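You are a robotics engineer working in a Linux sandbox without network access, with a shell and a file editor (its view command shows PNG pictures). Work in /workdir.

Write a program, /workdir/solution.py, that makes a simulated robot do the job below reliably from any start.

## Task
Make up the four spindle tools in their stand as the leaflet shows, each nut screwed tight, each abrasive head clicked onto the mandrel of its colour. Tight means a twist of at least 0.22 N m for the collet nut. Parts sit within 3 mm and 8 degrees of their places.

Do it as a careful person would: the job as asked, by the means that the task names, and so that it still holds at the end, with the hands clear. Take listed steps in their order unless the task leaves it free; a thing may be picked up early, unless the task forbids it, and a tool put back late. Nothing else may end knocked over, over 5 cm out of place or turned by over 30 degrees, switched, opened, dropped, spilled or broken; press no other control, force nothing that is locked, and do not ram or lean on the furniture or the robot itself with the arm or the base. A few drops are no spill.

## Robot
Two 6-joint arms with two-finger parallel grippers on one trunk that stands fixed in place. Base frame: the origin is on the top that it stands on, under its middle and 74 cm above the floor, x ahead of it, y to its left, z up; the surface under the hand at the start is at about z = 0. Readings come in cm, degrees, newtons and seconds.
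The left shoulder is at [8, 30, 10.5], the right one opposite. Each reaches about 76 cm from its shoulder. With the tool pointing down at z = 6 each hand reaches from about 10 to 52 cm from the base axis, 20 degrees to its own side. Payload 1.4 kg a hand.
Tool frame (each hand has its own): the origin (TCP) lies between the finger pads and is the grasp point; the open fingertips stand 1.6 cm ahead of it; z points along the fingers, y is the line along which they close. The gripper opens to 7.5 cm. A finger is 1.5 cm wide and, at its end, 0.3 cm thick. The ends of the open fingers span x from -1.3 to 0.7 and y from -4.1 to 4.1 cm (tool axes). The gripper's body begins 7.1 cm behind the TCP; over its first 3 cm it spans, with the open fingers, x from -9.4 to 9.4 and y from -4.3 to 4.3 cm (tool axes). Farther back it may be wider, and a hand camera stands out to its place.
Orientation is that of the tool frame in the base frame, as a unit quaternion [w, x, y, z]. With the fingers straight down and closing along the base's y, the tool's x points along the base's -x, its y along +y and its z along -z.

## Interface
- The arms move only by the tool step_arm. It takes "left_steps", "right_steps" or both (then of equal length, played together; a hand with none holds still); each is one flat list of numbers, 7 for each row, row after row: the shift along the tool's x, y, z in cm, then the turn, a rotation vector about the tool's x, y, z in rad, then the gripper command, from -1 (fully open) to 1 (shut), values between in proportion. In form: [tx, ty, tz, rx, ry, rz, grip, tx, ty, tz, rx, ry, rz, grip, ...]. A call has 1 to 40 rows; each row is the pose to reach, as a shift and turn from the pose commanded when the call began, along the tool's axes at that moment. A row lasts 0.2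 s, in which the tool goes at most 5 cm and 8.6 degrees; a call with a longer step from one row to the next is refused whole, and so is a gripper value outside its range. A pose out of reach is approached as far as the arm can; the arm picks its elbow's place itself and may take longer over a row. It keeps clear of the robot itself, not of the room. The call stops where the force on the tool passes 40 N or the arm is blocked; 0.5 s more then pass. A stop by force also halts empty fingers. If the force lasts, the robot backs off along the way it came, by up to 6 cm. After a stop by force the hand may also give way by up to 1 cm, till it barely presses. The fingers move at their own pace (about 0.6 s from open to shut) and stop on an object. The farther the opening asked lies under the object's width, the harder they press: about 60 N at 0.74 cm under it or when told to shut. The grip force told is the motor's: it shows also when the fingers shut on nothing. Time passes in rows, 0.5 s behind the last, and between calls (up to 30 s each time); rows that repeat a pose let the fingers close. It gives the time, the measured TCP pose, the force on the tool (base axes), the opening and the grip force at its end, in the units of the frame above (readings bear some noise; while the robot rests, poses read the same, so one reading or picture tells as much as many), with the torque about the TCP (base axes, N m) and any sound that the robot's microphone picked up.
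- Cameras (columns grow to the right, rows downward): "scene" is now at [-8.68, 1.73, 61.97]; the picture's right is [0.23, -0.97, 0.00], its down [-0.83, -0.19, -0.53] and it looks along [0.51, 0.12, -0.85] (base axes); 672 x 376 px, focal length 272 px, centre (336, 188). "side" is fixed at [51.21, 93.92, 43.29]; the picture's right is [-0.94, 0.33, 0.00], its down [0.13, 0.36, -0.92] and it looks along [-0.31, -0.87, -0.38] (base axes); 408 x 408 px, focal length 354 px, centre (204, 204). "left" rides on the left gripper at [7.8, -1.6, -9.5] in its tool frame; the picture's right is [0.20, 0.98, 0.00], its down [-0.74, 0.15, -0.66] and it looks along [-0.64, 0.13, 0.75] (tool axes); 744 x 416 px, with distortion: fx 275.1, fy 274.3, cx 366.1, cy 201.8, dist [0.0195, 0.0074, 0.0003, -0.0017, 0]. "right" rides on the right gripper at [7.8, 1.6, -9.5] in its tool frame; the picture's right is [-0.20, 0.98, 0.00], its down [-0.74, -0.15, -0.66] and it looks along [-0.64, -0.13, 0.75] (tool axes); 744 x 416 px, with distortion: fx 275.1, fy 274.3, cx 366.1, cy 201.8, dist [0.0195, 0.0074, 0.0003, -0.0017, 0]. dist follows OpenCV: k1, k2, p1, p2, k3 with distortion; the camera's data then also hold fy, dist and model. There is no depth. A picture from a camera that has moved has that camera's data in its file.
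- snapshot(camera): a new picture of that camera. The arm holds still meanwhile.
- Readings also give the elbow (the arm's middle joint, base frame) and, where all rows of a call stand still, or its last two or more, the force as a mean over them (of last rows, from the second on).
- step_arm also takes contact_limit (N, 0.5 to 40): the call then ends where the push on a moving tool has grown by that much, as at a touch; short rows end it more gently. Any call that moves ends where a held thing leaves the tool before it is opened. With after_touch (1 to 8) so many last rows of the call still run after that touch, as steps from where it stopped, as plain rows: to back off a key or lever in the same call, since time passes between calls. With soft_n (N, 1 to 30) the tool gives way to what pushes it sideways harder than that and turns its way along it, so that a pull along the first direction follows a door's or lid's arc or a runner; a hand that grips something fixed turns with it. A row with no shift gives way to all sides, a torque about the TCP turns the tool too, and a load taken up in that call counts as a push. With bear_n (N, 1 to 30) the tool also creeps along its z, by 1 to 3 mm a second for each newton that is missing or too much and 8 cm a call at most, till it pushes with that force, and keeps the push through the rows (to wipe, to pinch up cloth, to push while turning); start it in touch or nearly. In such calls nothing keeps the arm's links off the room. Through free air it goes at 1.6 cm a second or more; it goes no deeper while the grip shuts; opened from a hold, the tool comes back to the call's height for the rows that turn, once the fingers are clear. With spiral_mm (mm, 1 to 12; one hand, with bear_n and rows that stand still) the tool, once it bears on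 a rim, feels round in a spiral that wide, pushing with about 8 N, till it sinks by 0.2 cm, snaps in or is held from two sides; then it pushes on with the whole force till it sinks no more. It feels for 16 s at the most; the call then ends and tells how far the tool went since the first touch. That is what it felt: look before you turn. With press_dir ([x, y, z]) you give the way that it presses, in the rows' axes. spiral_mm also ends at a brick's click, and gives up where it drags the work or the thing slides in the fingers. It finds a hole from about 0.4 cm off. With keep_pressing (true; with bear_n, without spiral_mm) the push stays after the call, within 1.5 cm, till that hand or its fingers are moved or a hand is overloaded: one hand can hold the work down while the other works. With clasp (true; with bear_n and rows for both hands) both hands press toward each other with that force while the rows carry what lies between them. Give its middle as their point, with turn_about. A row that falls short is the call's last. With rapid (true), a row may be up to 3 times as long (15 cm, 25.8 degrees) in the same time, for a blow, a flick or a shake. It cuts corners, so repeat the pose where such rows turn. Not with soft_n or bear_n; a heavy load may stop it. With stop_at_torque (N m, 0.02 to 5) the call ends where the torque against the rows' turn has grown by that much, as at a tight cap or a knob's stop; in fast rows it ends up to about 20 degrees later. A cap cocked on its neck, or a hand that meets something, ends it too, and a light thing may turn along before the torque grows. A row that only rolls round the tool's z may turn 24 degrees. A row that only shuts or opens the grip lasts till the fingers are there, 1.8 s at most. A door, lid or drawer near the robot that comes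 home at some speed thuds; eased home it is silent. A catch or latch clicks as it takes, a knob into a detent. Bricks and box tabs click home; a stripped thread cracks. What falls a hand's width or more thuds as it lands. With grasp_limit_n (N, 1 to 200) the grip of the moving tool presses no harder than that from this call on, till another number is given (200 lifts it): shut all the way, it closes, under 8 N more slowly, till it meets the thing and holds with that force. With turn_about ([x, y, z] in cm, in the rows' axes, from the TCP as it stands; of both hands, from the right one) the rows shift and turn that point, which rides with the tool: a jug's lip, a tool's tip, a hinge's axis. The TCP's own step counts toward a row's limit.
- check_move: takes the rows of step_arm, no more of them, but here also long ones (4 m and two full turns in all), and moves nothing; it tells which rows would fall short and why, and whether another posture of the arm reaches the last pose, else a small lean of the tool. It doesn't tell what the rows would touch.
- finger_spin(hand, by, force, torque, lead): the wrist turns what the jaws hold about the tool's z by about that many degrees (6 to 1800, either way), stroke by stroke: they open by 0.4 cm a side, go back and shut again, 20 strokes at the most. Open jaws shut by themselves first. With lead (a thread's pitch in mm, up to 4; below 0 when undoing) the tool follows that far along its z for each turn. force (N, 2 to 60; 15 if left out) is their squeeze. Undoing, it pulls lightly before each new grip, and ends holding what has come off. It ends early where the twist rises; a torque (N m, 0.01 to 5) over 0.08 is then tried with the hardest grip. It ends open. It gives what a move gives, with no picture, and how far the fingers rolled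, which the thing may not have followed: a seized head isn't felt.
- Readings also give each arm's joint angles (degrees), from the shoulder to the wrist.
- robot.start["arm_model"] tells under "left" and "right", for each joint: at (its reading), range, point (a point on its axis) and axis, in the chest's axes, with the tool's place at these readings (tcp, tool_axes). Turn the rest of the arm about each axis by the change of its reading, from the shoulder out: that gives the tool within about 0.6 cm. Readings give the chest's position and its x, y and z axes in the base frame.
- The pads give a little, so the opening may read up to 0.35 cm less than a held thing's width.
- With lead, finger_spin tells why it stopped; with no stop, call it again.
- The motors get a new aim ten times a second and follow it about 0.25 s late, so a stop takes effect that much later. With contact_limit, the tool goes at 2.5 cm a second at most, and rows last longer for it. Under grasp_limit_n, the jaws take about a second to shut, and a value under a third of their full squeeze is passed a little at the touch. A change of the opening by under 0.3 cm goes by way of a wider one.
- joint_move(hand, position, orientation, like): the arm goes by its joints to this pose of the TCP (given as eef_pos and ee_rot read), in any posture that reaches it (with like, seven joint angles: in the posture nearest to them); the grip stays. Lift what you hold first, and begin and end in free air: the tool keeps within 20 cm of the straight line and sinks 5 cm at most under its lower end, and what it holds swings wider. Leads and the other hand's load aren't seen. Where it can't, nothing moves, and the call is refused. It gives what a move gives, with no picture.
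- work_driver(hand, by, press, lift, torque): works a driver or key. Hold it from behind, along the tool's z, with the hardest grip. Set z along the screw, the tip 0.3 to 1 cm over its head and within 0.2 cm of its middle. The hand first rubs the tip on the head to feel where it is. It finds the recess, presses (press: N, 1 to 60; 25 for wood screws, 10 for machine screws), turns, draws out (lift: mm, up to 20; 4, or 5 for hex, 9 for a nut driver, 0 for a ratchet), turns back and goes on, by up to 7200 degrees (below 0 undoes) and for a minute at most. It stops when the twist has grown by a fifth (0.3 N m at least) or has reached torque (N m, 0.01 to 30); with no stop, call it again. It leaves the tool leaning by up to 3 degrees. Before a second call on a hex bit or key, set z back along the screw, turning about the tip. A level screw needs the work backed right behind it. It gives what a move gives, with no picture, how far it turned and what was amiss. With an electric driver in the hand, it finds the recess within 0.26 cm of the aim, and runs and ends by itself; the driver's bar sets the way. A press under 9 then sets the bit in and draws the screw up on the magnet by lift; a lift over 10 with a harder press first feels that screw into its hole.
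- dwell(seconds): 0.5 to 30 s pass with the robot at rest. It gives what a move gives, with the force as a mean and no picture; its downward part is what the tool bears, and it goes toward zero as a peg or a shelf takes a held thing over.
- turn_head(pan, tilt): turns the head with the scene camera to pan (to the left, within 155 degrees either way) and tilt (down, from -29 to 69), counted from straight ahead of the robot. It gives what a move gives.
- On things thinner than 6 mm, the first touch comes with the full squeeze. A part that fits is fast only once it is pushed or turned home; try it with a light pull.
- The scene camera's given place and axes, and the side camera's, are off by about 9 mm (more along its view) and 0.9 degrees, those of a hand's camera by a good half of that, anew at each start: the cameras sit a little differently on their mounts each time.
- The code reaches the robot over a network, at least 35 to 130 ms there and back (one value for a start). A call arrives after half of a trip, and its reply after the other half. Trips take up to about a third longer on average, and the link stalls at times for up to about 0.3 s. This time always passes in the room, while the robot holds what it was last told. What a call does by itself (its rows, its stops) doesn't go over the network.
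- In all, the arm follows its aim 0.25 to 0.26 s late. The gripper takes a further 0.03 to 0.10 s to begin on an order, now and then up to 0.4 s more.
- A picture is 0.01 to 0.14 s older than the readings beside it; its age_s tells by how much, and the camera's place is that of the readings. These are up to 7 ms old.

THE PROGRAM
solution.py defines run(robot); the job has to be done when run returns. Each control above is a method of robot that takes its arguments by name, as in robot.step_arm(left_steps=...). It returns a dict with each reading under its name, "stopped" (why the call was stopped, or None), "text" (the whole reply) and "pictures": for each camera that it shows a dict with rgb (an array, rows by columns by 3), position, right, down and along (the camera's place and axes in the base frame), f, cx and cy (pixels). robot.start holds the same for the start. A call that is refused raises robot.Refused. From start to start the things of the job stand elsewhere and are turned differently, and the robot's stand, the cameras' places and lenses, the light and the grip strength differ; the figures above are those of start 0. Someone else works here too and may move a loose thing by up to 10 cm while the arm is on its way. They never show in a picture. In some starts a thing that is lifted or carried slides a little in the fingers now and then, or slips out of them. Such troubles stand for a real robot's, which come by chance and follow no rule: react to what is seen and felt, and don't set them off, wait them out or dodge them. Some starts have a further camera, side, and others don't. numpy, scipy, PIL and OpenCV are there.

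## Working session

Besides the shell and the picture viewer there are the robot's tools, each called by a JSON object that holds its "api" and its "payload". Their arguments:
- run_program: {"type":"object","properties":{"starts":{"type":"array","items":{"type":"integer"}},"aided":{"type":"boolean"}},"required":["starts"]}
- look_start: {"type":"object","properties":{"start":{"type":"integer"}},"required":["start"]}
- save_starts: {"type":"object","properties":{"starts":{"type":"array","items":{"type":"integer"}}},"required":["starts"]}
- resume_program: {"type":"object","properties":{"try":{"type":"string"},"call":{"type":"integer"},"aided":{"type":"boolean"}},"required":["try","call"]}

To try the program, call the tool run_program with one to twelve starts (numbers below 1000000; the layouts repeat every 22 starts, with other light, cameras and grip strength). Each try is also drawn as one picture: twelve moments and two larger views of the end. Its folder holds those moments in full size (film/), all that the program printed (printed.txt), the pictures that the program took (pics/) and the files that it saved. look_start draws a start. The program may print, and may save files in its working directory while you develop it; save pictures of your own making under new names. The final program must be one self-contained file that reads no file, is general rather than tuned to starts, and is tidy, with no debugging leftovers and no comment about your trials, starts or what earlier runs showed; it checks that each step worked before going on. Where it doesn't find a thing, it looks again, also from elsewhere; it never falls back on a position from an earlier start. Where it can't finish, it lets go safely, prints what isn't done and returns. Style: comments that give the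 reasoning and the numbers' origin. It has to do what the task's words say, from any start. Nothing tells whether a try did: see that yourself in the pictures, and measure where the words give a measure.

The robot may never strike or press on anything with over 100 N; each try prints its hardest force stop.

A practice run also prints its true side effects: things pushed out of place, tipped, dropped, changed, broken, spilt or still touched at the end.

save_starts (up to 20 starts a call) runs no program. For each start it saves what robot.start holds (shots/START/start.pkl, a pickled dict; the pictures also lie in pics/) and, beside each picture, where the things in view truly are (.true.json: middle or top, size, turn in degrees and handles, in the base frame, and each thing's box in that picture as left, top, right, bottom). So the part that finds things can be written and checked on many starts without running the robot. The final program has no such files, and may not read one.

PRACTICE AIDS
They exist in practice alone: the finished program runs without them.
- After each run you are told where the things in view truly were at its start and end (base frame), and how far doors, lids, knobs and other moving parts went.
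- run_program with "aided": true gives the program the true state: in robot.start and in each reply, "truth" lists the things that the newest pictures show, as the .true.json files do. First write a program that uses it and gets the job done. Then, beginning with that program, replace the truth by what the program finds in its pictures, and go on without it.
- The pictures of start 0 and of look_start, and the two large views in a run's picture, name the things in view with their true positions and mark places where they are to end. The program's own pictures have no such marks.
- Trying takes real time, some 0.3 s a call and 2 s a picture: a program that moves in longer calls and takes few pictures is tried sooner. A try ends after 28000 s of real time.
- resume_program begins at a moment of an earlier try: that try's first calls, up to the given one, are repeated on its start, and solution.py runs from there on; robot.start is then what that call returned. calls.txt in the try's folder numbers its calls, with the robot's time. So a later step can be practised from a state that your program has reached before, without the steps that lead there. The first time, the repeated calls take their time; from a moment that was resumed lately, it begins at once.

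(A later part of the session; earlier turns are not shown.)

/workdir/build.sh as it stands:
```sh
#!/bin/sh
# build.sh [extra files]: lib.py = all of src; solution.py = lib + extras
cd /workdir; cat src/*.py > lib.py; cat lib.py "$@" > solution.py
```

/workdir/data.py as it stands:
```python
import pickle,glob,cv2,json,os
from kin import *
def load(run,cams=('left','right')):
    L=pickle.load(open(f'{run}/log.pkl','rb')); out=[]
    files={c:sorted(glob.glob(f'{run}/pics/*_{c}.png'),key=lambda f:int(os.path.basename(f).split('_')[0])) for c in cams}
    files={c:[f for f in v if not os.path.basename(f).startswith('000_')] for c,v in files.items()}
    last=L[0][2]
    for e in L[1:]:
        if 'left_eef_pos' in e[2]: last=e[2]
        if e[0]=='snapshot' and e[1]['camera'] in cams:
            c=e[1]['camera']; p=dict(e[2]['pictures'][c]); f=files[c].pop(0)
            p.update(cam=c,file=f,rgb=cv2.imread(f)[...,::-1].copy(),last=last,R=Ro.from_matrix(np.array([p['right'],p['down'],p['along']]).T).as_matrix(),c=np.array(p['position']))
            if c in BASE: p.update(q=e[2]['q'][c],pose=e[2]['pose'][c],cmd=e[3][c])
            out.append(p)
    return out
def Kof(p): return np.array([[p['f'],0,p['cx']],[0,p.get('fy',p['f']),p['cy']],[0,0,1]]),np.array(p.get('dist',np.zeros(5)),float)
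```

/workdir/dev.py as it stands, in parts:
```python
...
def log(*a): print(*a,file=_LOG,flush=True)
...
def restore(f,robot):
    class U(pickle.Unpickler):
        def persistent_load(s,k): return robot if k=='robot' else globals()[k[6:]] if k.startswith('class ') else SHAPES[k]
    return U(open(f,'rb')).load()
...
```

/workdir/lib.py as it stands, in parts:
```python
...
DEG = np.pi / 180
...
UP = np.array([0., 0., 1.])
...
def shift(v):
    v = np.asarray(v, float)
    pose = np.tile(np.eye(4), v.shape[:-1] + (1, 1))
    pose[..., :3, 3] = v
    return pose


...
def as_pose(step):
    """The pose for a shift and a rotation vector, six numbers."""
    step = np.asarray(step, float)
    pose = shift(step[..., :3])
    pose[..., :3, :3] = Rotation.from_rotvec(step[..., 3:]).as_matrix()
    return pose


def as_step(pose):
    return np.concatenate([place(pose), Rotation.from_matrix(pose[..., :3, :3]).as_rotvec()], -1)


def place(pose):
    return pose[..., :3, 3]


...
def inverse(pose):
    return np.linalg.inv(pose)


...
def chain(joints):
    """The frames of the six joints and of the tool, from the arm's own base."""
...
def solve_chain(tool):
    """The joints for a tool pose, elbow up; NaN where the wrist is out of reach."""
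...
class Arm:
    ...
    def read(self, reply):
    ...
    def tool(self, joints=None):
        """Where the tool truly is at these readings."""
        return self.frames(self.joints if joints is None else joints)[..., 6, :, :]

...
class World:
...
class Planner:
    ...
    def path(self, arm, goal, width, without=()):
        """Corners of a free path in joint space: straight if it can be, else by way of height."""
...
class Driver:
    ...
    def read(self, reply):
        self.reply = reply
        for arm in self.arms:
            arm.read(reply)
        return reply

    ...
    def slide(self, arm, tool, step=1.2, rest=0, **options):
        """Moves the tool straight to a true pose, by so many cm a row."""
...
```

```bash
cd /workdir && cat runs/009_start6/log.txt | cut -c1-260; cat mont.py up.py
```

```text
LEG chuck left (24.59,18.02,8.69) t152.0 y128.5 -> (32.78,6.14,10.04) t152.0 y139.9 1.1853575244959416 True
  [72] left  0.07/0.11 sta806:0.88 blo236:1.00 lea55:0.80 rac35:0.86 red27:0.89 yel30:0.73 chu289:0.86 chu39:0.21 chu107:0.82 chu163:0.78 fla37:0.76 nut33:0.88 nut68:0.91 nut46:0.89 col66:0.94 finH133:0.97 finH132:0.82
moved (24.79,17.76,0.00) t0.0 y168.5 (24.84,17.67,0.00) t0.1 y169.4
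[(np.float64(0.84), np.float64(169.2)), (np.float64(0.85), np.float64(170.3)), (np.float64(0.74), np.float64(9.7)), (np.float64(0.7), np.float64(41.5)), (np.float64(0.69), np.float64(71.1)), (np.float64(0.67), np.float64(80.2)), (np.float64(0.69), np.float64(1
LEG chuck left (24.64,17.90,8.70) t152.2 y130.3 -> (32.78,6.14,10.04) t152.0 y139.9 1.1823596400799181 True
  [74] left  0.02/0.27 sta816:0.90 blo216:0.98 lea56:0.66 rac36:0.83 red31:0.84 blu29:0.93 yel34:0.76 chu296:0.83 chu34:0.26 chu110:0.87 chu157:0.75 fla34:0.68 nut33:0.88 nut73:0.90 nut49:0.88 col68:0.88 finH133:0.97 finH132:0.86
(24.84,17.67,0.00) t0.2 y170.1
[75] near tool (24.69,17.92,9.75) t152.5 y130.3 w4.6 g0.1 F[3.0, -0.9, 2.8] T[0.06, 0.03, -0.04] 
  [76] left  0.04/0.40 sta640:0.90 blo228:1.00 lea27:0.70 rac36:0.83 red29:0.86 blu26:0.88 yel31:0.87 chu318:0.88 chu42:0.26 chu106:0.85 chu141:0.72 nut37:0.86 nut71:0.93 nut48:0.96 col69:0.84 finH133:0.91 finH132:0.81
(24.84,17.68,0.00) t0.2 y170.0
[80] at after 4 tool (24.69,17.89,8.72) t152.0 y129.9 w4.6 g0.2 F[-1.2, 1.6, -3.5] T[-0.02, -0.01, -0.01] 
want (24.64,17.90,8.70) t152.2 y130.0
[81] shut tool (24.71,17.80,8.79) t151.9 y129.8 w3.15 g60.1 F[-0.8, 0.1, -0.7] T[-0.03, -0.04, -0.02] load (24.83,17.67,0.00) t0.2 y170.0
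in hand (3.99,0.00,7.84) t151.7 y-43.8
[82] lifted tool (24.27,18.05,11.61) t153.2 y130.2 w3.15 g59.7 F[-2.1, 0.9, -8.3] T[-0.07, -0.04, -0.05] load (24.20,18.03,2.82) t1.6 y170.1
  [83] left  0.04/0.31 sta624:0.91 blo236:0.99 lea26:0.96 rac35:0.89 red29:0.86 blu30:0.90 yel29:0.83 chuH308:0.92 chu60:0.90 chu104:0.88 chu161:0.75 fla29:0.90 nut36:0.94 nut70:0.94 nut48:0.92 col68:0.87 finH105:0.94 finH117:0.76
in hand (3.93,-0.05,7.81) t151.7 y-44.4
[84] over tool (32.51,6.44,17.69) t152.6 y139.6 w3.15 g59.9 F[-5.2, 5.1, -9.2] T[-0.01, 0.1, -0.09] load (32.60,6.37,8.95) t0.9 y-179.6
  [85] left  0.07/0.16 sta889:0.85 lea114:0.88 rac67:0.78 lon83:0.94 red39:0.92 yel35:0.89 chuH304:0.88 chu123:0.85 chu173:0.64 dis75:0.91 nut50:0.90 nut27:0.89
in hand (3.94,-0.06,7.80) t151.7 y-44.4
watch True
  [87] left  0.01/0.06 sta803:0.88 lea115:0.87 rac37:0.76 lon53:1.00 chuH304:0.89 chu123:0.85 chu173:0.66 dis77:0.74 nut34:0.97
  [88] right  0.15/0.11 sta984:0.93 lea51:0.84 chuH48:0.67 nut125:0.86 nut62:0.97
in hand (3.95,-0.07,7.78) t151.7 y-44.2 world (32.55,6.26,8.93) t0.9 y-179.9
[92] h5.5 tool (32.96,6.07,15.63) t151.6 y138.9 w3.15 g60.0 F[-1.4, 1.1, -7.3] T[-0.05, -0.01, 0.06] load (33.16,5.95,6.91) t0.1 y179.8
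  [93] left  0.06/0.22 sta950:0.88 lea111:0.86 rac36:0.75 lon55:0.95 chuH305:0.91 chu79:0.82 chu181:0.65 dis76:0.82 nut41:0.98
  [94] right  0.01/0.03 sta959:0.91 lea51:0.84 chuH85:0.92 nut125:0.88 nut69:0.94
in hand (3.95,-0.07,7.78) t151.7 y-44.2 world (33.08,5.88,6.87) t0.1 y179.6
[98] h1.2 tool (32.97,5.98,11.28) t151.7 y138.9 w3.15 g60.3 F[1.1, 0.0, -5.2] T[-0.05, -0.02, -0.05] load (33.20,5.93,2.56) t0.5 y-180.0
  [99] left  0.07/0.28 sta1388:0.86 lea96:0.90 rac53:0.77 lon53:0.85 chuH270:0.91 chu54:0.83 chu183:0.72 dis75:0.75
  [100] right  0.01/0.01 sta930:0.92 lea43:0.98 chuH76:0.93 nut126:0.90 nut72:0.94
in hand (3.95,-0.07,7.77) t151.8 y-44.1 world (33.27,6.03,2.57) t0.5 y-179.8
  [101] step_arm {'contact_limit': 8} stopped in row 9 (left hand): the force on the tool changed by as much as was asked; the commanded pose now lies on the row's line, as far along as the tool got ["stopped in row 9 (left hand): the force on the tool changed
[101] down tool (32.88,6.10,10.08) t151.7 y139.3 w3.15 g60.0 F[-1.9, 1.3, -2.0] T[0.03, -0.03, -0.02] load (33.06,5.99,1.36) t0.1 y-180.0
  [102] left  0.03/0.17 sta1519:0.88 lea89:0.94 rac48:0.75 lon44:0.86 chuH249:0.89 chu42:0.86 chu180:0.71 dis73:0.84 nut42:0.93
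  [103] right  0.02/0.04 sta910:0.92 lea40:0.97 chuH72:0.93 nut126:0.90 nut72:0.93
in hand (3.95,-0.07,7.77) t151.8 y-44.1 world (33.05,5.95,1.41) t0.2 y179.8
[104] open tool (32.86,6.06,10.12) t151.6 y139.2 w4.56 g0.0 F[-0.3, 0.0, -0.7] T[0.05, -0.02, -0.02] 
[105] up tool (32.89,6.06,14.01) t151.6 y139.2 w4.56 g0.0 F[-0.5, -0.8, -3.7] T[-0.06, -0.1, 0.0] 
  [106] left  0.02/0.07 sta1092:0.88 lea120:0.92 rac42:0.79 lon53:0.89 chu246:0.91 chu72:0.86 chu184:0.71 fla61:1.00 dis73:0.75 nut32:0.97
  [107] right  0.01/0.02 sta900:0.90 lea50:0.86 chu122:0.93 nut126:0.87 nut72:0.96
(33.07,5.96,1.41) t0.4 y179.2 (33.02,5.92,1.35) t0.0 y179.9
CHECKPOINT chuck call 107 t=231 cpu=7
LEG collet left (26.12,8.31,3.66) t152.0 y-172.5 -> (32.58,6.46,12.07) t151.8 y129.0 1.7821625446299179 True
  [110] left  0.04/0.21 sta1340:0.91 blo246:1.00 sho111:0.83 chu49:0.98 nut123:0.89 col109:0.87 finH142:0.97 finH131:0.89
moved (26.77,8.40,-0.00) t0.1 y-2.5 (26.72,8.39,-0.00) t0.1 y-2.5
[111] near tool (26.03,8.49,4.65) t152.3 y-172.5 w3.76 g0.1 F[-0.2, 0.5, 2.2] T[0.03, 0.08, 0.0] 
  [112] left  0.04/0.13 sta1058:0.89 blo176:0.95 sho111:0.86 nut146:0.89 col114:0.87 finH142:0.86 finH131:0.96
(26.72,8.40,-0.00) t0.1 y-2.5
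[113] at after 1 tool (26.08,8.30,3.67) t152.2 y-172.8 w3.76 g0.1 F[0.2, 0.5, 2.0] T[-0.04, 0.06, -0.01] 
want (26.08,8.31,3.66) t152.1 y-172.5
[114] shut tool (26.08,8.20,3.56) t152.0 y-172.6 w2.29 g60.0 F[-1.4, 4.2, 0.9] T[-0.02, -0.02, -0.03] load (26.73,8.32,-0.00) t0.5 y-2.5
in hand (1.09,-0.00,3.45) t152.0 y-168.5
[115] lifted tool (26.06,8.26,6.52) t152.0 y-172.5 w2.29 g60.0 F[-1.2, 1.9, -4.0] T[-0.02, -0.05, 0.01] load (26.71,8.37,2.96) t0.4 y-2.5
  [116] left  0.05/0.13 sta1211:0.89 blo249:1.00 sho118:0.83 chu30:0.90 nut127:0.87 colH105:0.96 finH96:0.82 finH124:0.93
in hand (1.12,0.01,3.45) t152.1 y-168.7
[117] over tool (32.48,6.62,16.67) t152.3 y129.3 w2.29 g60.2 F[4.1, -3.8, 2.1] T[0.09, 0.06, 0.04] load (32.91,6.17,13.10) t0.5 y-60.5
  [118] left  0.03/0.23 sta817:0.85 lea130:0.92 rac50:0.72 lon82:0.94 red37:0.95 yel27:0.85 chu213:0.87 chu33:0.82 chu156:0.71 dis73:0.82 nut49:0.98 nut31:0.97 colH105:0.87
in hand (1.13,0.00,3.44) t152.0 y-168.7
watch True
  [121] left  0.01/0.09 sta818:0.80 lea128:0.93 rac49:0.73 lon82:0.95 red37:0.97 yel27:0.81 chu212:0.89 chu33:0.73 chu158:0.65 dis73:0.84 nut31:0.94 nut31:0.97 colH105:0.88
  [122] right  0.05/0.36 sta699:0.93 blo188:0.94 sho34:0.94 chu179:0.94 chu30:1.00 chu60:0.78 nut125:0.94 nut40:1.00 colH41:0.90
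in hand (1.14,-0.00,3.43) t151.9 y-168.8 world (32.88,6.25,13.10) t0.7 y-60.4
[126] h10 tool (32.54,6.36,15.01) t151.4 y129.4 w2.29 g60.0 F[0.8, -0.3, -3.0] T[-0.04, 0.01, -0.03] load (32.96,5.89,11.45) t0.6 y-60.3
  [127] left  0.05/0.07 sta937:0.85 lea120:0.96 rac48:0.71 lon73:0.93 red39:0.90 yel28:0.96 chu203:0.92 chu180:0.68 dis77:0.79 nut29:0.93 colH106:0.89
  [128] right  0.01/0.02 sta702:0.91 blo177:0.94 sho33:0.97 chu160:0.94 chu30:1.00 chu42:0.81 nut125:0.98 nut40:0.97 colH42:0.95
in hand (1.15,-0.01,3.44) t151.8 y-168.8 world (33.00,5.94,11.42) t0.4 y-60.2
  [129] step_arm {'contact_limit': 8} stopped in row 13 (left hand): the force on the tool changed by as much as was asked; the commanded pose now lies on the row's line, as far along as the tool got ["stopped in row 13 (left hand): the force on the tool chang
[129] down tool (32.63,6.45,12.79) t151.5 y129.5 w2.29 g60.7 F[-3.3, 2.2, -2.5] T[-0.05, -0.03, -0.03] load (33.05,5.98,9.23) t0.3 y-60.1
  [130] left  0.04/0.14 sta1150:0.85 lea109:0.96 rac42:0.76 lon51:0.92 red39:0.90 yel26:1.00 chu205:0.91 chu173:0.67 dis73:0.75 nut30:0.93 nut33:0.94 colH73:0.90
  [131] right  0.01/0.01 sta708:0.91 blo157:0.93 sho35:0.97 chu156:0.95 chu30:0.97 chu34:0.79 nut125:0.96 nut40:0.97
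in hand (1.14,-0.00,3.44) t151.8 y-168.8 world (33.04,5.92,9.28) t0.4 y-60.2
[132] open tool (32.65,6.38,12.80) t151.2 y129.5 w3.78 g0.2 F[2.2, -1.9, 1.0] T[0.05, 0.01, 0.02] 
[133] up tool (32.71,6.33,15.78) t150.8 y129.5 w3.78 g0.0 F[-0.7, 0.3, -3.6] T[-0.02, -0.07, -0.03] 
  [134] left  0.02/0.04 sta847:0.81 lea149:0.81 rac46:0.70 lon75:0.96 red39:0.92 yel30:0.80 chu193:0.90 chu168:0.71 fla57:0.98 dis65:0.95 nut31:0.94 nut29:1.00 col78:0.85
  [135] right  0.00/0.02 sta709:0.92 blo180:0.94 sho35:0.91 chu154:0.95 chu30:0.97 chu71:0.80 nut125:0.95 nut40:0.95 col55:0.93
(33.03,5.92,8.82) t0.4 y-60.2 (33.08,5.96,1.40) t0.4 y179.0
CHECKPOINT end call 135 t=279 cpu=11
import sys,cv2,numpy as np
def mont(ims,cols,out,labels=None):
    h=max(i.shape[0] for i in ims); w=max(i.shape[1] for i in ims)
    rows=(len(ims)+cols-1)//cols
    M=np.zeros((rows*h,cols*w,3),np.uint8)
    for k,i in enumerate(ims):
        r,c=divmod(k,cols); M[r*h:r*h+i.shape[0],c*w:c*w+i.shape[1]]=i
        if labels: cv2.putText(M,str(labels[k]),(c*w+5,r*h+20),0,0.6,(0,255,0),2)
    cv2.imwrite(out,M)
if __name__=='__main__':
    out=sys.argv[1]; cols=int(sys.argv[2]); s=float(sys.argv[3])
    mont([cv2.resize(cv2.imread(f),None,fx=s,fy=s,interpolation=cv2.INTER_CUBIC if s>1 else cv2.INTER_AREA) for f in sys.argv[4:]],cols,out,[f.split('/')[-1] for f in sys.argv[4:]])
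import sys,cv2
f=sys.argv[1]; out=sys.argv[2]
im=cv2.imread(f)
if len(sys.argv)>3:
    x0,y0,x1,y1=map(int,sys.argv[3:7]); im=im[y0:y1,x0:x1]
s=min(1500/im.shape[1],1100/im.shape[0])
if len(sys.argv)>7: s=float(sys.argv[7])
cv2.imwrite(out,cv2.resize(im,None,fx=s,fy=s,interpolation=cv2.INTER_CUBIC))
```

```bash
cd /workdir && ls runs/009_start6/pics | tail -8; R=runs/009_start6; python3 mont.py tmp/a.png 2 .75 $R/o0093_left.jpg $R/o0094_right.jpg $R/o0127_left.jpg $R/o0128_right.jpg $R/o0134_left.jpg $R/o0135_right.jpg
```

```text
157_left.json
157_left.png
158_right.json
158_right.png
162_left.json
162_left.png
163_right.json
163_right.png
```

View /workdir/tmp/a.png

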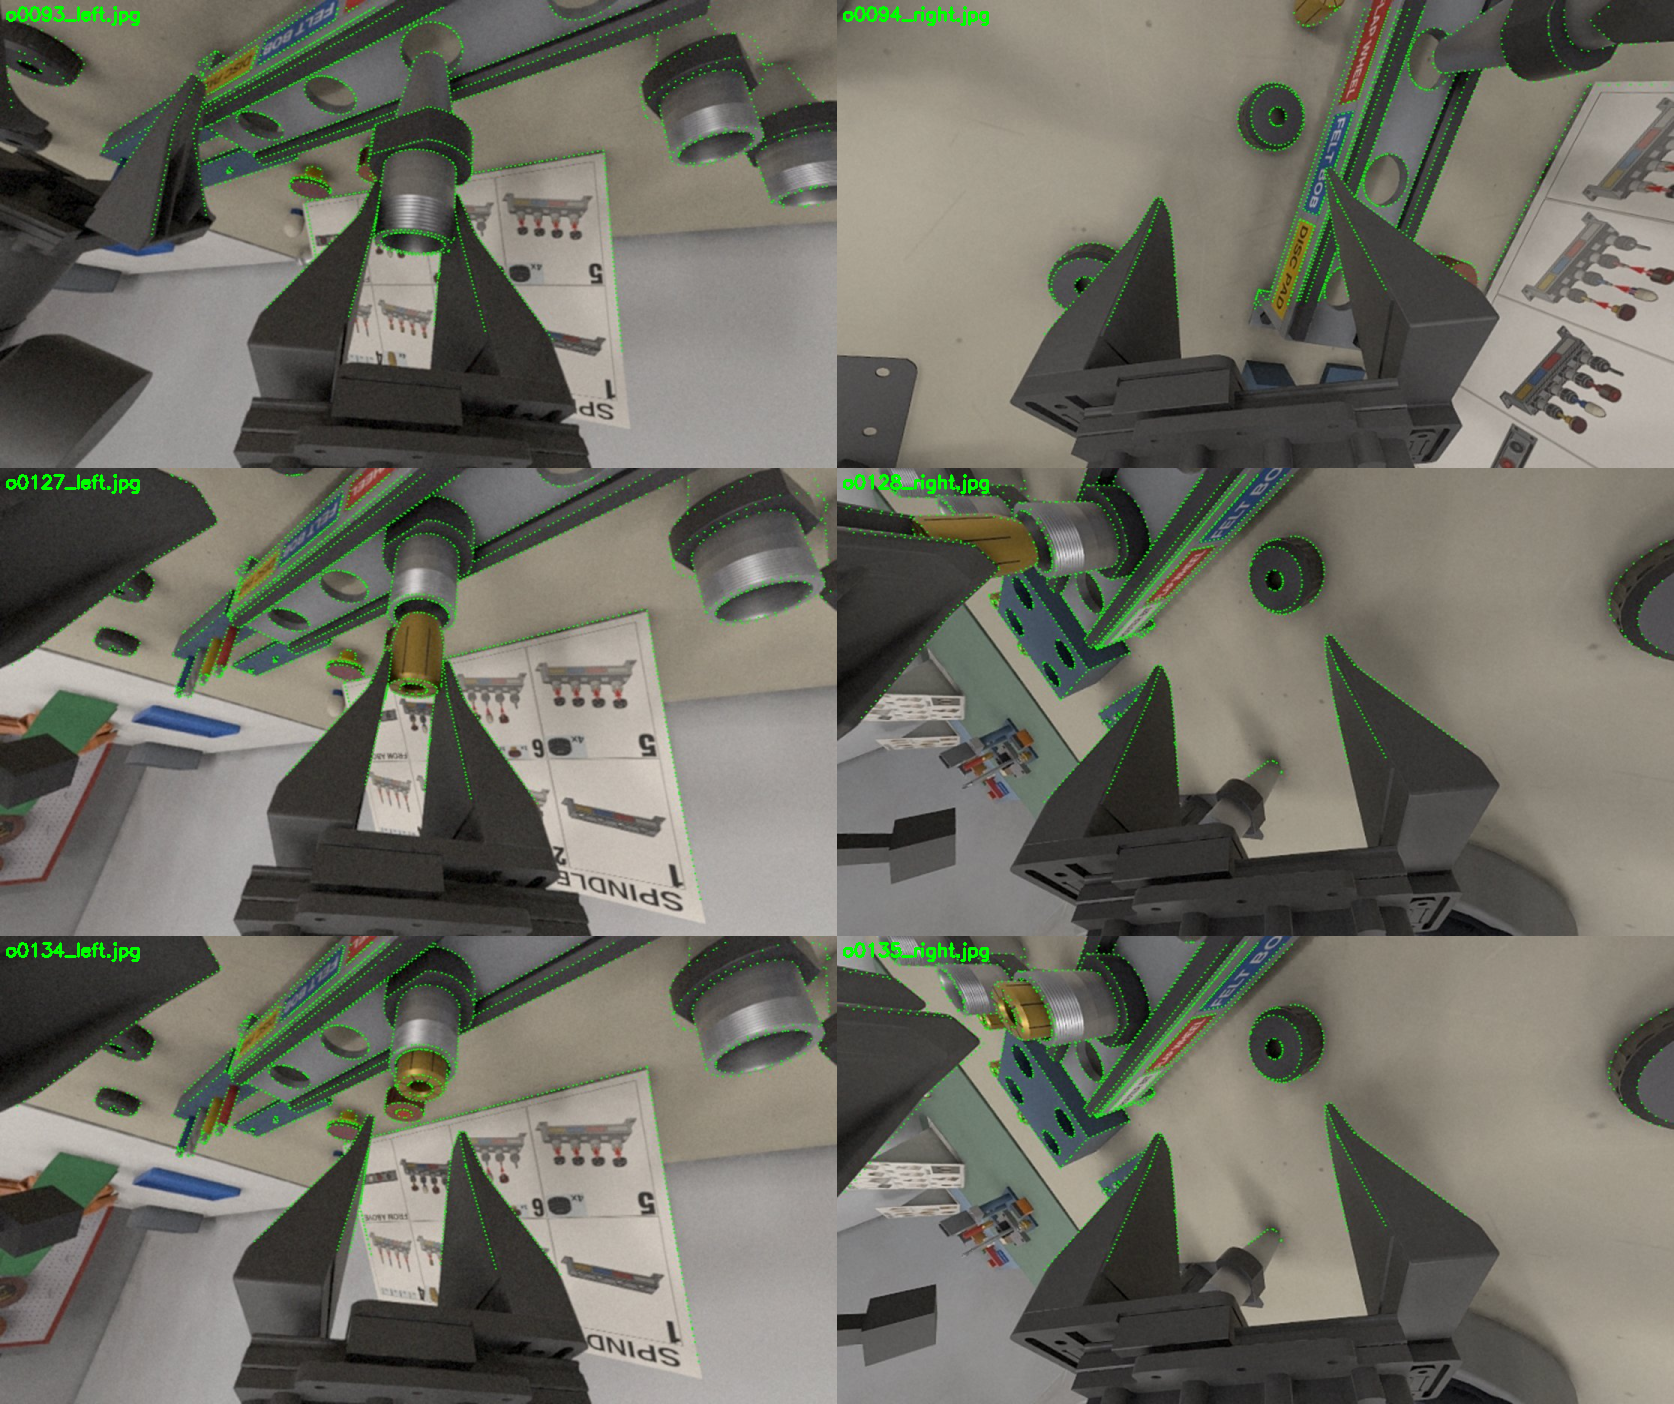

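```bash
cd /workdir && export OMP_NUM_THREADS=1 && cat > tmp/t6.py <<'E'
import sys; sys.path.insert(0,'/workdir')
from dbg import *
C=pickle.load(open('runs/008_start6/calls.pkl','rb'))+pickle.load(open('runs/009_start6/calls.pkl','rb'))
d=pickle.load(open('shots/6/start.pkl','rb'))
w=World()
for a in list(w.arms.values())[:1]:
    a.read(d); cmd=chain(a.joints)[6]; qc=a.joints
    for n,(name,k,r) in enumerate(C):
        if a.name+'_steps' not in k: continue
        q0=a.joints; S=np.reshape(k[a.name+'_steps'],(-1,7)); a.read(r)
        cmd=cmd@as_pose(S[-1,:6]); q1=solve_chain(cmd)
        print(n+1,len(S),'dcmd',(q1-qc)/DEG,'dq',(a.joints-q0)/DEG,'e',(q1-a.joints)/DEG,r[a.name+'_contact_force']); qc=q1
        if r['stopped']: print(r['stopped']); break
E
python3 tmp/t6.py | cut -c1-230
```

```text
1 5 dcmd [ -0.1  -26.2   16.29 -15.23   0.17   0.06] dq [  0.08 -26.18  16.43 -15.09  -0.11  -0.1 ] e [-0.18 -0.02 -0.14 -0.14  0.28  0.16] [4.3, 0.1, 4.2]
2 15 dcmd [ 60.36 -13.95   6.26 -22.2   -0.    -0.34] dq [ 60.07 -14.05   6.33 -22.11   0.38  -0.1 ] e [ 0.11  0.08 -0.2  -0.24 -0.11 -0.09] [-0.5, -0.9, -3.0]
9 20 dcmd [-66.92  24.94 -29.26  33.83  -7.93  69.05] dq [-66.89  25.01 -29.56  33.5   -7.7   68.8 ] e [ 0.08  0.01  0.09  0.09 -0.33  0.16] [-6.5, 1.7, -6.4]
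11 18 dcmd [ 53.57   6.18  16.95   5.36 -31.4   18.75] dq [ 53.67   6.14  17.02   5.3  -31.38  18.8 ] e [-0.02  0.05  0.02  0.15 -0.36  0.11] [1.7, 1.5, 0.9]
15 7 dcmd [ -6.9  -27.05  32.63  -3.62  -3.07 -14.48] dq [ -6.8  -26.77  32.59  -3.22  -3.05 -14.19] e [-0.11 -0.23  0.07 -0.24 -0.38 -0.18] [-0.9, 0.5, -0.5]
17 40 dcmd [-47.38  -3.31  -9.55 -19.75  48.66 -96.86] dq [-47.62  -3.59  -9.63 -20.35  48.25 -96.61] e [ 0.13  0.04  0.14  0.36  0.03 -0.43] [1.5, 0.3, 2.1]
18 24 dcmd [-37.16  -0.1   13.57  17.11  39.87 -76.04] dq [-37.01   0.05  13.66  17.3   39.5  -76.19] e [-0.02 -0.11  0.05  0.17  0.39 -0.28] [1.5, -1.4, 1.7]
20 6 dcmd [ -8.21 -12.25   1.85   6.35 -23.46  -8.23] dq [ -7.98 -12.07   1.71   6.48 -22.89  -8.3 ] e [-0.25 -0.29  0.2   0.04 -0.18 -0.2 ] [1.6, -0.9, -1.4]
22 29 dcmd [ 70.18  -6.23  -5.89   0.01 -29.68  57.94] dq [ 69.39  -6.6   -5.62   0.09 -29.29  57.89] e [ 0.54  0.09 -0.07 -0.04 -0.57 -0.16] [1.1, -0.1, 0.5]
24 18 dcmd [-13.25  24.61  -1.47  -4.46  38.52 -52.33] dq [-12.69  24.65  -1.68  -4.05  37.59 -51.88] e [-0.01  0.05  0.14 -0.45  0.36 -0.61] [-0.4, 0.0, 1.1]
26 12 dcmd [-49.32  -3.43  -4.65   2.85   8.97  -0.48] dq [-49.01  -3.29  -4.6    2.38   8.69  -1.2 ] e [-0.32 -0.09  0.1   0.02  0.64  0.12] [0.7, 1.9, -1.5]
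28 40 dcmd [ 27.7    0.19  -5.64 -16.66 -46.39 119.5 ] dq [ 27.48  -0.05  -5.64 -16.87 -45.72 119.09] e [-0.1   0.15  0.1   0.23 -0.03  0.52] [0.6, -0.8, 1.9]
29 17 dcmd [ 14.66   3.28   6.24  14.16 -20.21  62.91] dq [ 14.5    3.3    6.43  14.13 -19.8   63.2 ] e [ 0.07  0.13 -0.09  0.27 -0.44  0.23] [2.9, -0.7, 1.6]
31 10 dcmd [-47.21  -3.56   0.98  -4.71  -6.73   2.83] dq [-46.87  -3.73   1.19  -4.39  -7.04   2.9 ] e [-0.27  0.29 -0.3  -0.06 -0.14  0.16] [3.9, -1.7, 2.9]
33 16 dcmd [ 78.62 -14.96  -1.67   6.48  21.62 -16.72] dq [ 78.44 -14.47  -1.97   6.2   21.13 -16.4 ] e [-0.1  -0.19  0.    0.22  0.36 -0.16] [1.6, -1.7, -0.7]
35 40 dcmd [ -77.2    47.02  -40.72    0.61   36.92 -133.14] dq [ -77.23   46.74  -40.6     0.68   36.89 -133.2 ] e [-0.08  0.08 -0.12  0.15  0.39 -0.1 ] [-4.0, 6.3, -4.8]
36 21 dcmd [-23.83  14.59 -12.78   0.26  11.35 -41.27] dq [-23.77  14.78 -13.13   0.48  11.32 -41.11] e [-0.14 -0.11  0.23 -0.07  0.42 -0.26] [-2.1, 7.9, -3.4]
38 40 dcmd [118.8  -44.36  34.41 -33.68 -33.27  97.45] dq [118.62 -44.43  34.72 -33.47 -32.6   96.81] e [ 0.03 -0.04 -0.08 -0.28 -0.25  0.38] [2.0, -0.8, 1.5]
39 12 dcmd [13.46 -5.08  4.13 -3.9  -3.77 11.09] dq [13.51 -5.05  4.1  -3.87 -3.99 11.1 ] e [-0.01 -0.08 -0.05 -0.31 -0.03  0.37] [1.9, 1.3, 1.4]
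71 28 dcmd [-85.64 -12.    34.05   7.77 -14.29 -21.88] dq [-85.24 -12.29  33.97   7.99 -14.16 -21.31] e [-0.42  0.21  0.03 -0.53 -0.16 -0.2 ] [2.4, -1.0, 2.5]
73 2 dcmd [-1.46  0.16 -0.08 -0.59  0.91  2.41] dq [-1.82  0.11  0.07 -0.87  0.52  1.81] e [-0.06  0.26 -0.11 -0.25  0.23  0.4 ] [-0.8, 1.5, -0.1]
75 2 dcmd [ 0.24  0.1   4.87 -4.66  0.2   0.28] dq [ 0.37  0.52  4.42 -4.28  0.15  0.29] e [-0.19 -0.16  0.33 -0.63  0.28  0.39] [3.0, -0.9, 2.8]
77 1 dcmd [ 0.1  -0.24  2.57 -2.75  0.15  0.05] dq [ 0.07 -0.3   2.73 -2.87  0.28  0.21] e [-0.17 -0.1   0.16 -0.52  0.15  0.23] [1.6, -2.8, 3.0]
78 1 dcmd [ 0.02  0.04 -0.15  0.13 -0.13 -0.16] dq [-0.27  0.02 -0.01 -0.03  0.12  0.09] e [ 0.13 -0.08  0.02 -0.35 -0.1  -0.02] [1.1, 0.6, -1.4]
79 1 dcmd [ 0.3   0.02 -0.14  0.16 -0.25 -0.25] dq [ 0.62 -0.02 -0.02  0.01 -0.39 -0.4 ] e [-0.19 -0.04 -0.1  -0.2   0.04  0.14] [-0.2, -1.2, -0.5]
80 1 dcmd [-0.32  0.05 -0.13  0.15  0.14  0.15] dq [-0.3  -0.07 -0.07 -0.01  0.11  0.1 ] e [-0.21  0.08 -0.16 -0.05  0.07  0.19] [-1.2, 1.6, -3.5]
81 2 dcmd [ 0.  0.  0.  0. -0. -0.] dq [-0.07  0.09 -0.18  0.03 -0.15  0.01] e [-0.15 -0.01  0.02 -0.08  0.23  0.18] [-0.8, 0.1, -0.7]
82 3 dcmd [-0.01 -0.09 -7.23  7.31  0.03  0.01] dq [ 0.04  0.12 -6.86  8.22  0.03 -0.01] e [-0.2  -0.22 -0.35 -0.99  0.23  0.2 ] [-2.1, 0.9, -8.3]
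84 8 dcmd [-13.14  29.58 -36.77   3.99  10.79  20.25] dq [-13.3   29.39 -36.47   4.35  10.8   20.3 ] e [-0.04 -0.03 -0.65 -1.36  0.22  0.14] [-5.2, 5.1, -9.2]
89 2 dcmd [-0.16 -0.2   5.21 -5.85  0.33 -0.24] dq [-0.16  0.1   4.55 -5.25  0.27  0.01] e [-0.05 -0.32  0.01 -1.95  0.27 -0.11] [3.4, -2.5, -1.1]
90 1 dcmd [-0.02 -0.36  0.68 -0.59  0.05 -0.23] dq [ 0.   -0.18  0.85 -0.76  0.15 -0.01] e [-0.06 -0.49 -0.16 -1.78  0.18 -0.33] [4.2, -1.7, -2.4]
91 1 dcmd [-0.02 -0.2  -0.15  0.18 -0.09 -0.22] dq [-0.16 -0.05 -0.2   0.03  0.07  0.01] e [ 0.08 -0.64 -0.11 -1.63  0.01 -0.56] [0.8, -0.1, -8.2]
92 1 dcmd [ 0.15 -0.14  0.04  0.15 -0.17 -0.23] dq [ 0.32 -0.1  -0.09  0.11 -0.29 -0.5 ] e [-0.1  -0.67  0.02 -1.59  0.13 -0.28] [-1.4, 1.1, -7.3]
95 4 dcmd [-0.04  0.34  9.43 -9.65  0.2   0.31] dq [-0.01 -0.09  9.49 -9.12 -0.    0.  ] e [-0.14 -0.25 -0.04 -2.12  0.34  0.03] [2.4, -2.4, -1.7]
96 1 dcmd [-0.07  0.18  0.19 -0.54  0.22  0.33] dq [-0.13  0.03  0.27 -0.66  0.09  0.3 ] e [-0.08 -0.1  -0.12 -2.    0.47  0.06] [1.1, -0.4, -2.0]
97 1 dcmd [ 0.05  0.14 -0.07  0.12  0.13  0.04] dq [ 0.11  0.12 -0.06 -0.07  0.01 -0.  ] e [-0.14 -0.08 -0.13 -1.81  0.6   0.09] [-0.8, 1.7, -3.4]
98 1 dcmd [-0.06  0.02 -0.    0.18  0.13  0.04] dq [-0.27  0.23 -0.22  0.13  0.71  0.1 ] e [ 0.07 -0.29  0.09 -1.76  0.01  0.03] [1.1, 0.0, -5.2]
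101 9 dcmd [-0.02  0.46  3.42 -3.77 -0.54 -0.02] dq [ 0.07  0.06  2.68 -2.7  -0.51  0.  ] e [-0.03  0.1   0.83 -2.84 -0.01  0.01] [-1.9, 1.3, -2.0]
stopped in row 9 (left hand): the force on the tool changed by as much as was asked; the commanded pose now lies on the row's line, as far along as the tool got
```

```bash
cd /workdir && cat > exp/f1.py <<'E'
def main(robot):
    j=restore('/workdir/runs/009_start6/end_135.ck',robot); robot.n=135
    arm=j.arms[0]; j.slide(arm,shift(UP*2)@arm.tool())
    def show(tag,q0,p0): log(tag,'dq',(arm.joints-q0)/DEG,'dp',place(chain(arm.joints)[6])-p0,j.reply['left_contact_force'])
    def now(): return arm.joints,place(chain(arm.joints)[6])
    s=now()
    for k in range(5): j.read(robot.dwell(seconds=.5 if k<3 else 2)); show('dwell',*s)
    cmd=chain(arm.joints)[6]
    def go(d,n,rest=0):
        nonlocal cmd
        T=np.array([shift(np.array(d)*min(k/n,1))@cmd for k in range(1,n+1+rest)]); S=as_step(inverse(cmd)@T); q0=solve_chain(cmd); cmd=T[-1]
        j.read(robot.step_arm(left_steps=np.c_[S,0*S[:,0]].ravel().tolist()))
        log('go',d,n,rest,'dcmd',(solve_chain(cmd)-q0)/DEG,'e',(solve_chain(cmd)-arm.joints)/DEG,'ep',place(cmd)-place(chain(arm.joints)[6]))
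    for sg in (1,-1):
        for k in range(10): go((sg*.03,sg*.03,0),1)
    for k in range(4): go((0,0,0),1)
    for sg in (1,-1):
        for k in range(5): go((sg*.2,sg*.2,0),8)
    for sg in (-1,1,-1):
        for k in range(5): go((0,0,sg*.4),3)
    for k in range(3):
        go((1,1,1),2); go((-1,-1,-1),6)
    for k in range(3):
        go((1,1,1),2); go((-1,-1,-1),1)
    for k in range(3):
        go((1,1,1),2); go((-1,-1,-1),3,6)
E
./build.sh dev.py exp/f1.py
```

```text
(no output)
```

{"api": "resume_program", "payload": {"try": "009_start6", "call": 135}}

```text
start 6: the program ran to its end; ended at 377 s after 73 calls; force stops 0; side effects: none; picture: runs/010_start6/film.png
truly, at the start (base frame, cm): collet chuck middle [24.8, 17.9, 4.8], turned 79.0 degrees; spring collet middle [39.3, 43.8, 1.7], turned -127.0 degrees; router bit middle [32.5, -29.3, 4.9], turned -90.0 degrees; collet chuck middle [49.5, 23.5, 4.8], turned -158.0 degrees; spring collet middle [48.7, 34.1, 1.7], turned -151.0 degrees; red mandrel middle [32.5, -20.3, 4.6], turned -90.0 degrees; collet chuck middle [41.7, 17.8, 4.8], turned 25.0 degrees; spring collet middle [26.7, 8.6, 1.7], turned 175.0 degrees; blue mandrel middle [32.5, -33.8, 4.6], turned -90.0 degrees; collet chuck middle [12.2, 12.2, 4.8], turned 150.0 degrees; spring collet middle [45.9, 41.8, 1.7], turned -64.0 degrees; yellow mandrel middle [32.5, -24.8, 4.6], turned -90.0 degrees; collet nut middle [17.6, -12.7, 1.2], turned -30.0 degrees; collet nut middle [26.3, 0.9, 1.2], turned -58.0 degrees; flap wheel middle [45.3, -6.9, 1.9], turned -8.0 degrees; collet nut middle [23.5, -24.8, 1.2], turned 34.0 degrees
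truly, at the end (base frame, cm): collet chuck middle [33.0, 6.1, 6.2], turned 89.0 degrees; spring collet middle [39.3, 43.8, 1.7], turned -127.0 degrees; collet chuck middle [49.5, 23.5, 4.8], turned -158.0 degrees; spring collet middle [48.7, 34.1, 1.7], turned -151.0 degrees; collet chuck middle [41.7, 17.8, 4.8], turned 25.0 degrees; spring collet middle [33.0, 6.1, 10.5], turned 117.0 degrees; collet chuck middle [12.2, 12.2, 4.8], turned 150.0 degrees; spring collet middle [45.9, 41.8, 1.7], turned -64.0 degrees; collet nut middle [17.6, -12.7, 1.2], turned -30.0 degrees; collet nut middle [26.3, 0.9, 1.2], turned -58.0 degrees; flap wheel middle [45.3, -6.9, 1.9], turned -8.0 degrees; collet nut middle [23.5, -24.8, 1.2], turned 34.0 degrees; felt bob middle [55.1, -32.4, 2.5], turned 7.0 degrees; collet nut middle [25.8, -44.1, 1.2], turned 110.0 degrees; disc pad middle [46.2, -18.6, 1.5], turned -4.0 degrees; leaflet middle [63.2, -7.5, 13.3], turned -93.0 degrees
calls 208 t=376 cpu=1
```

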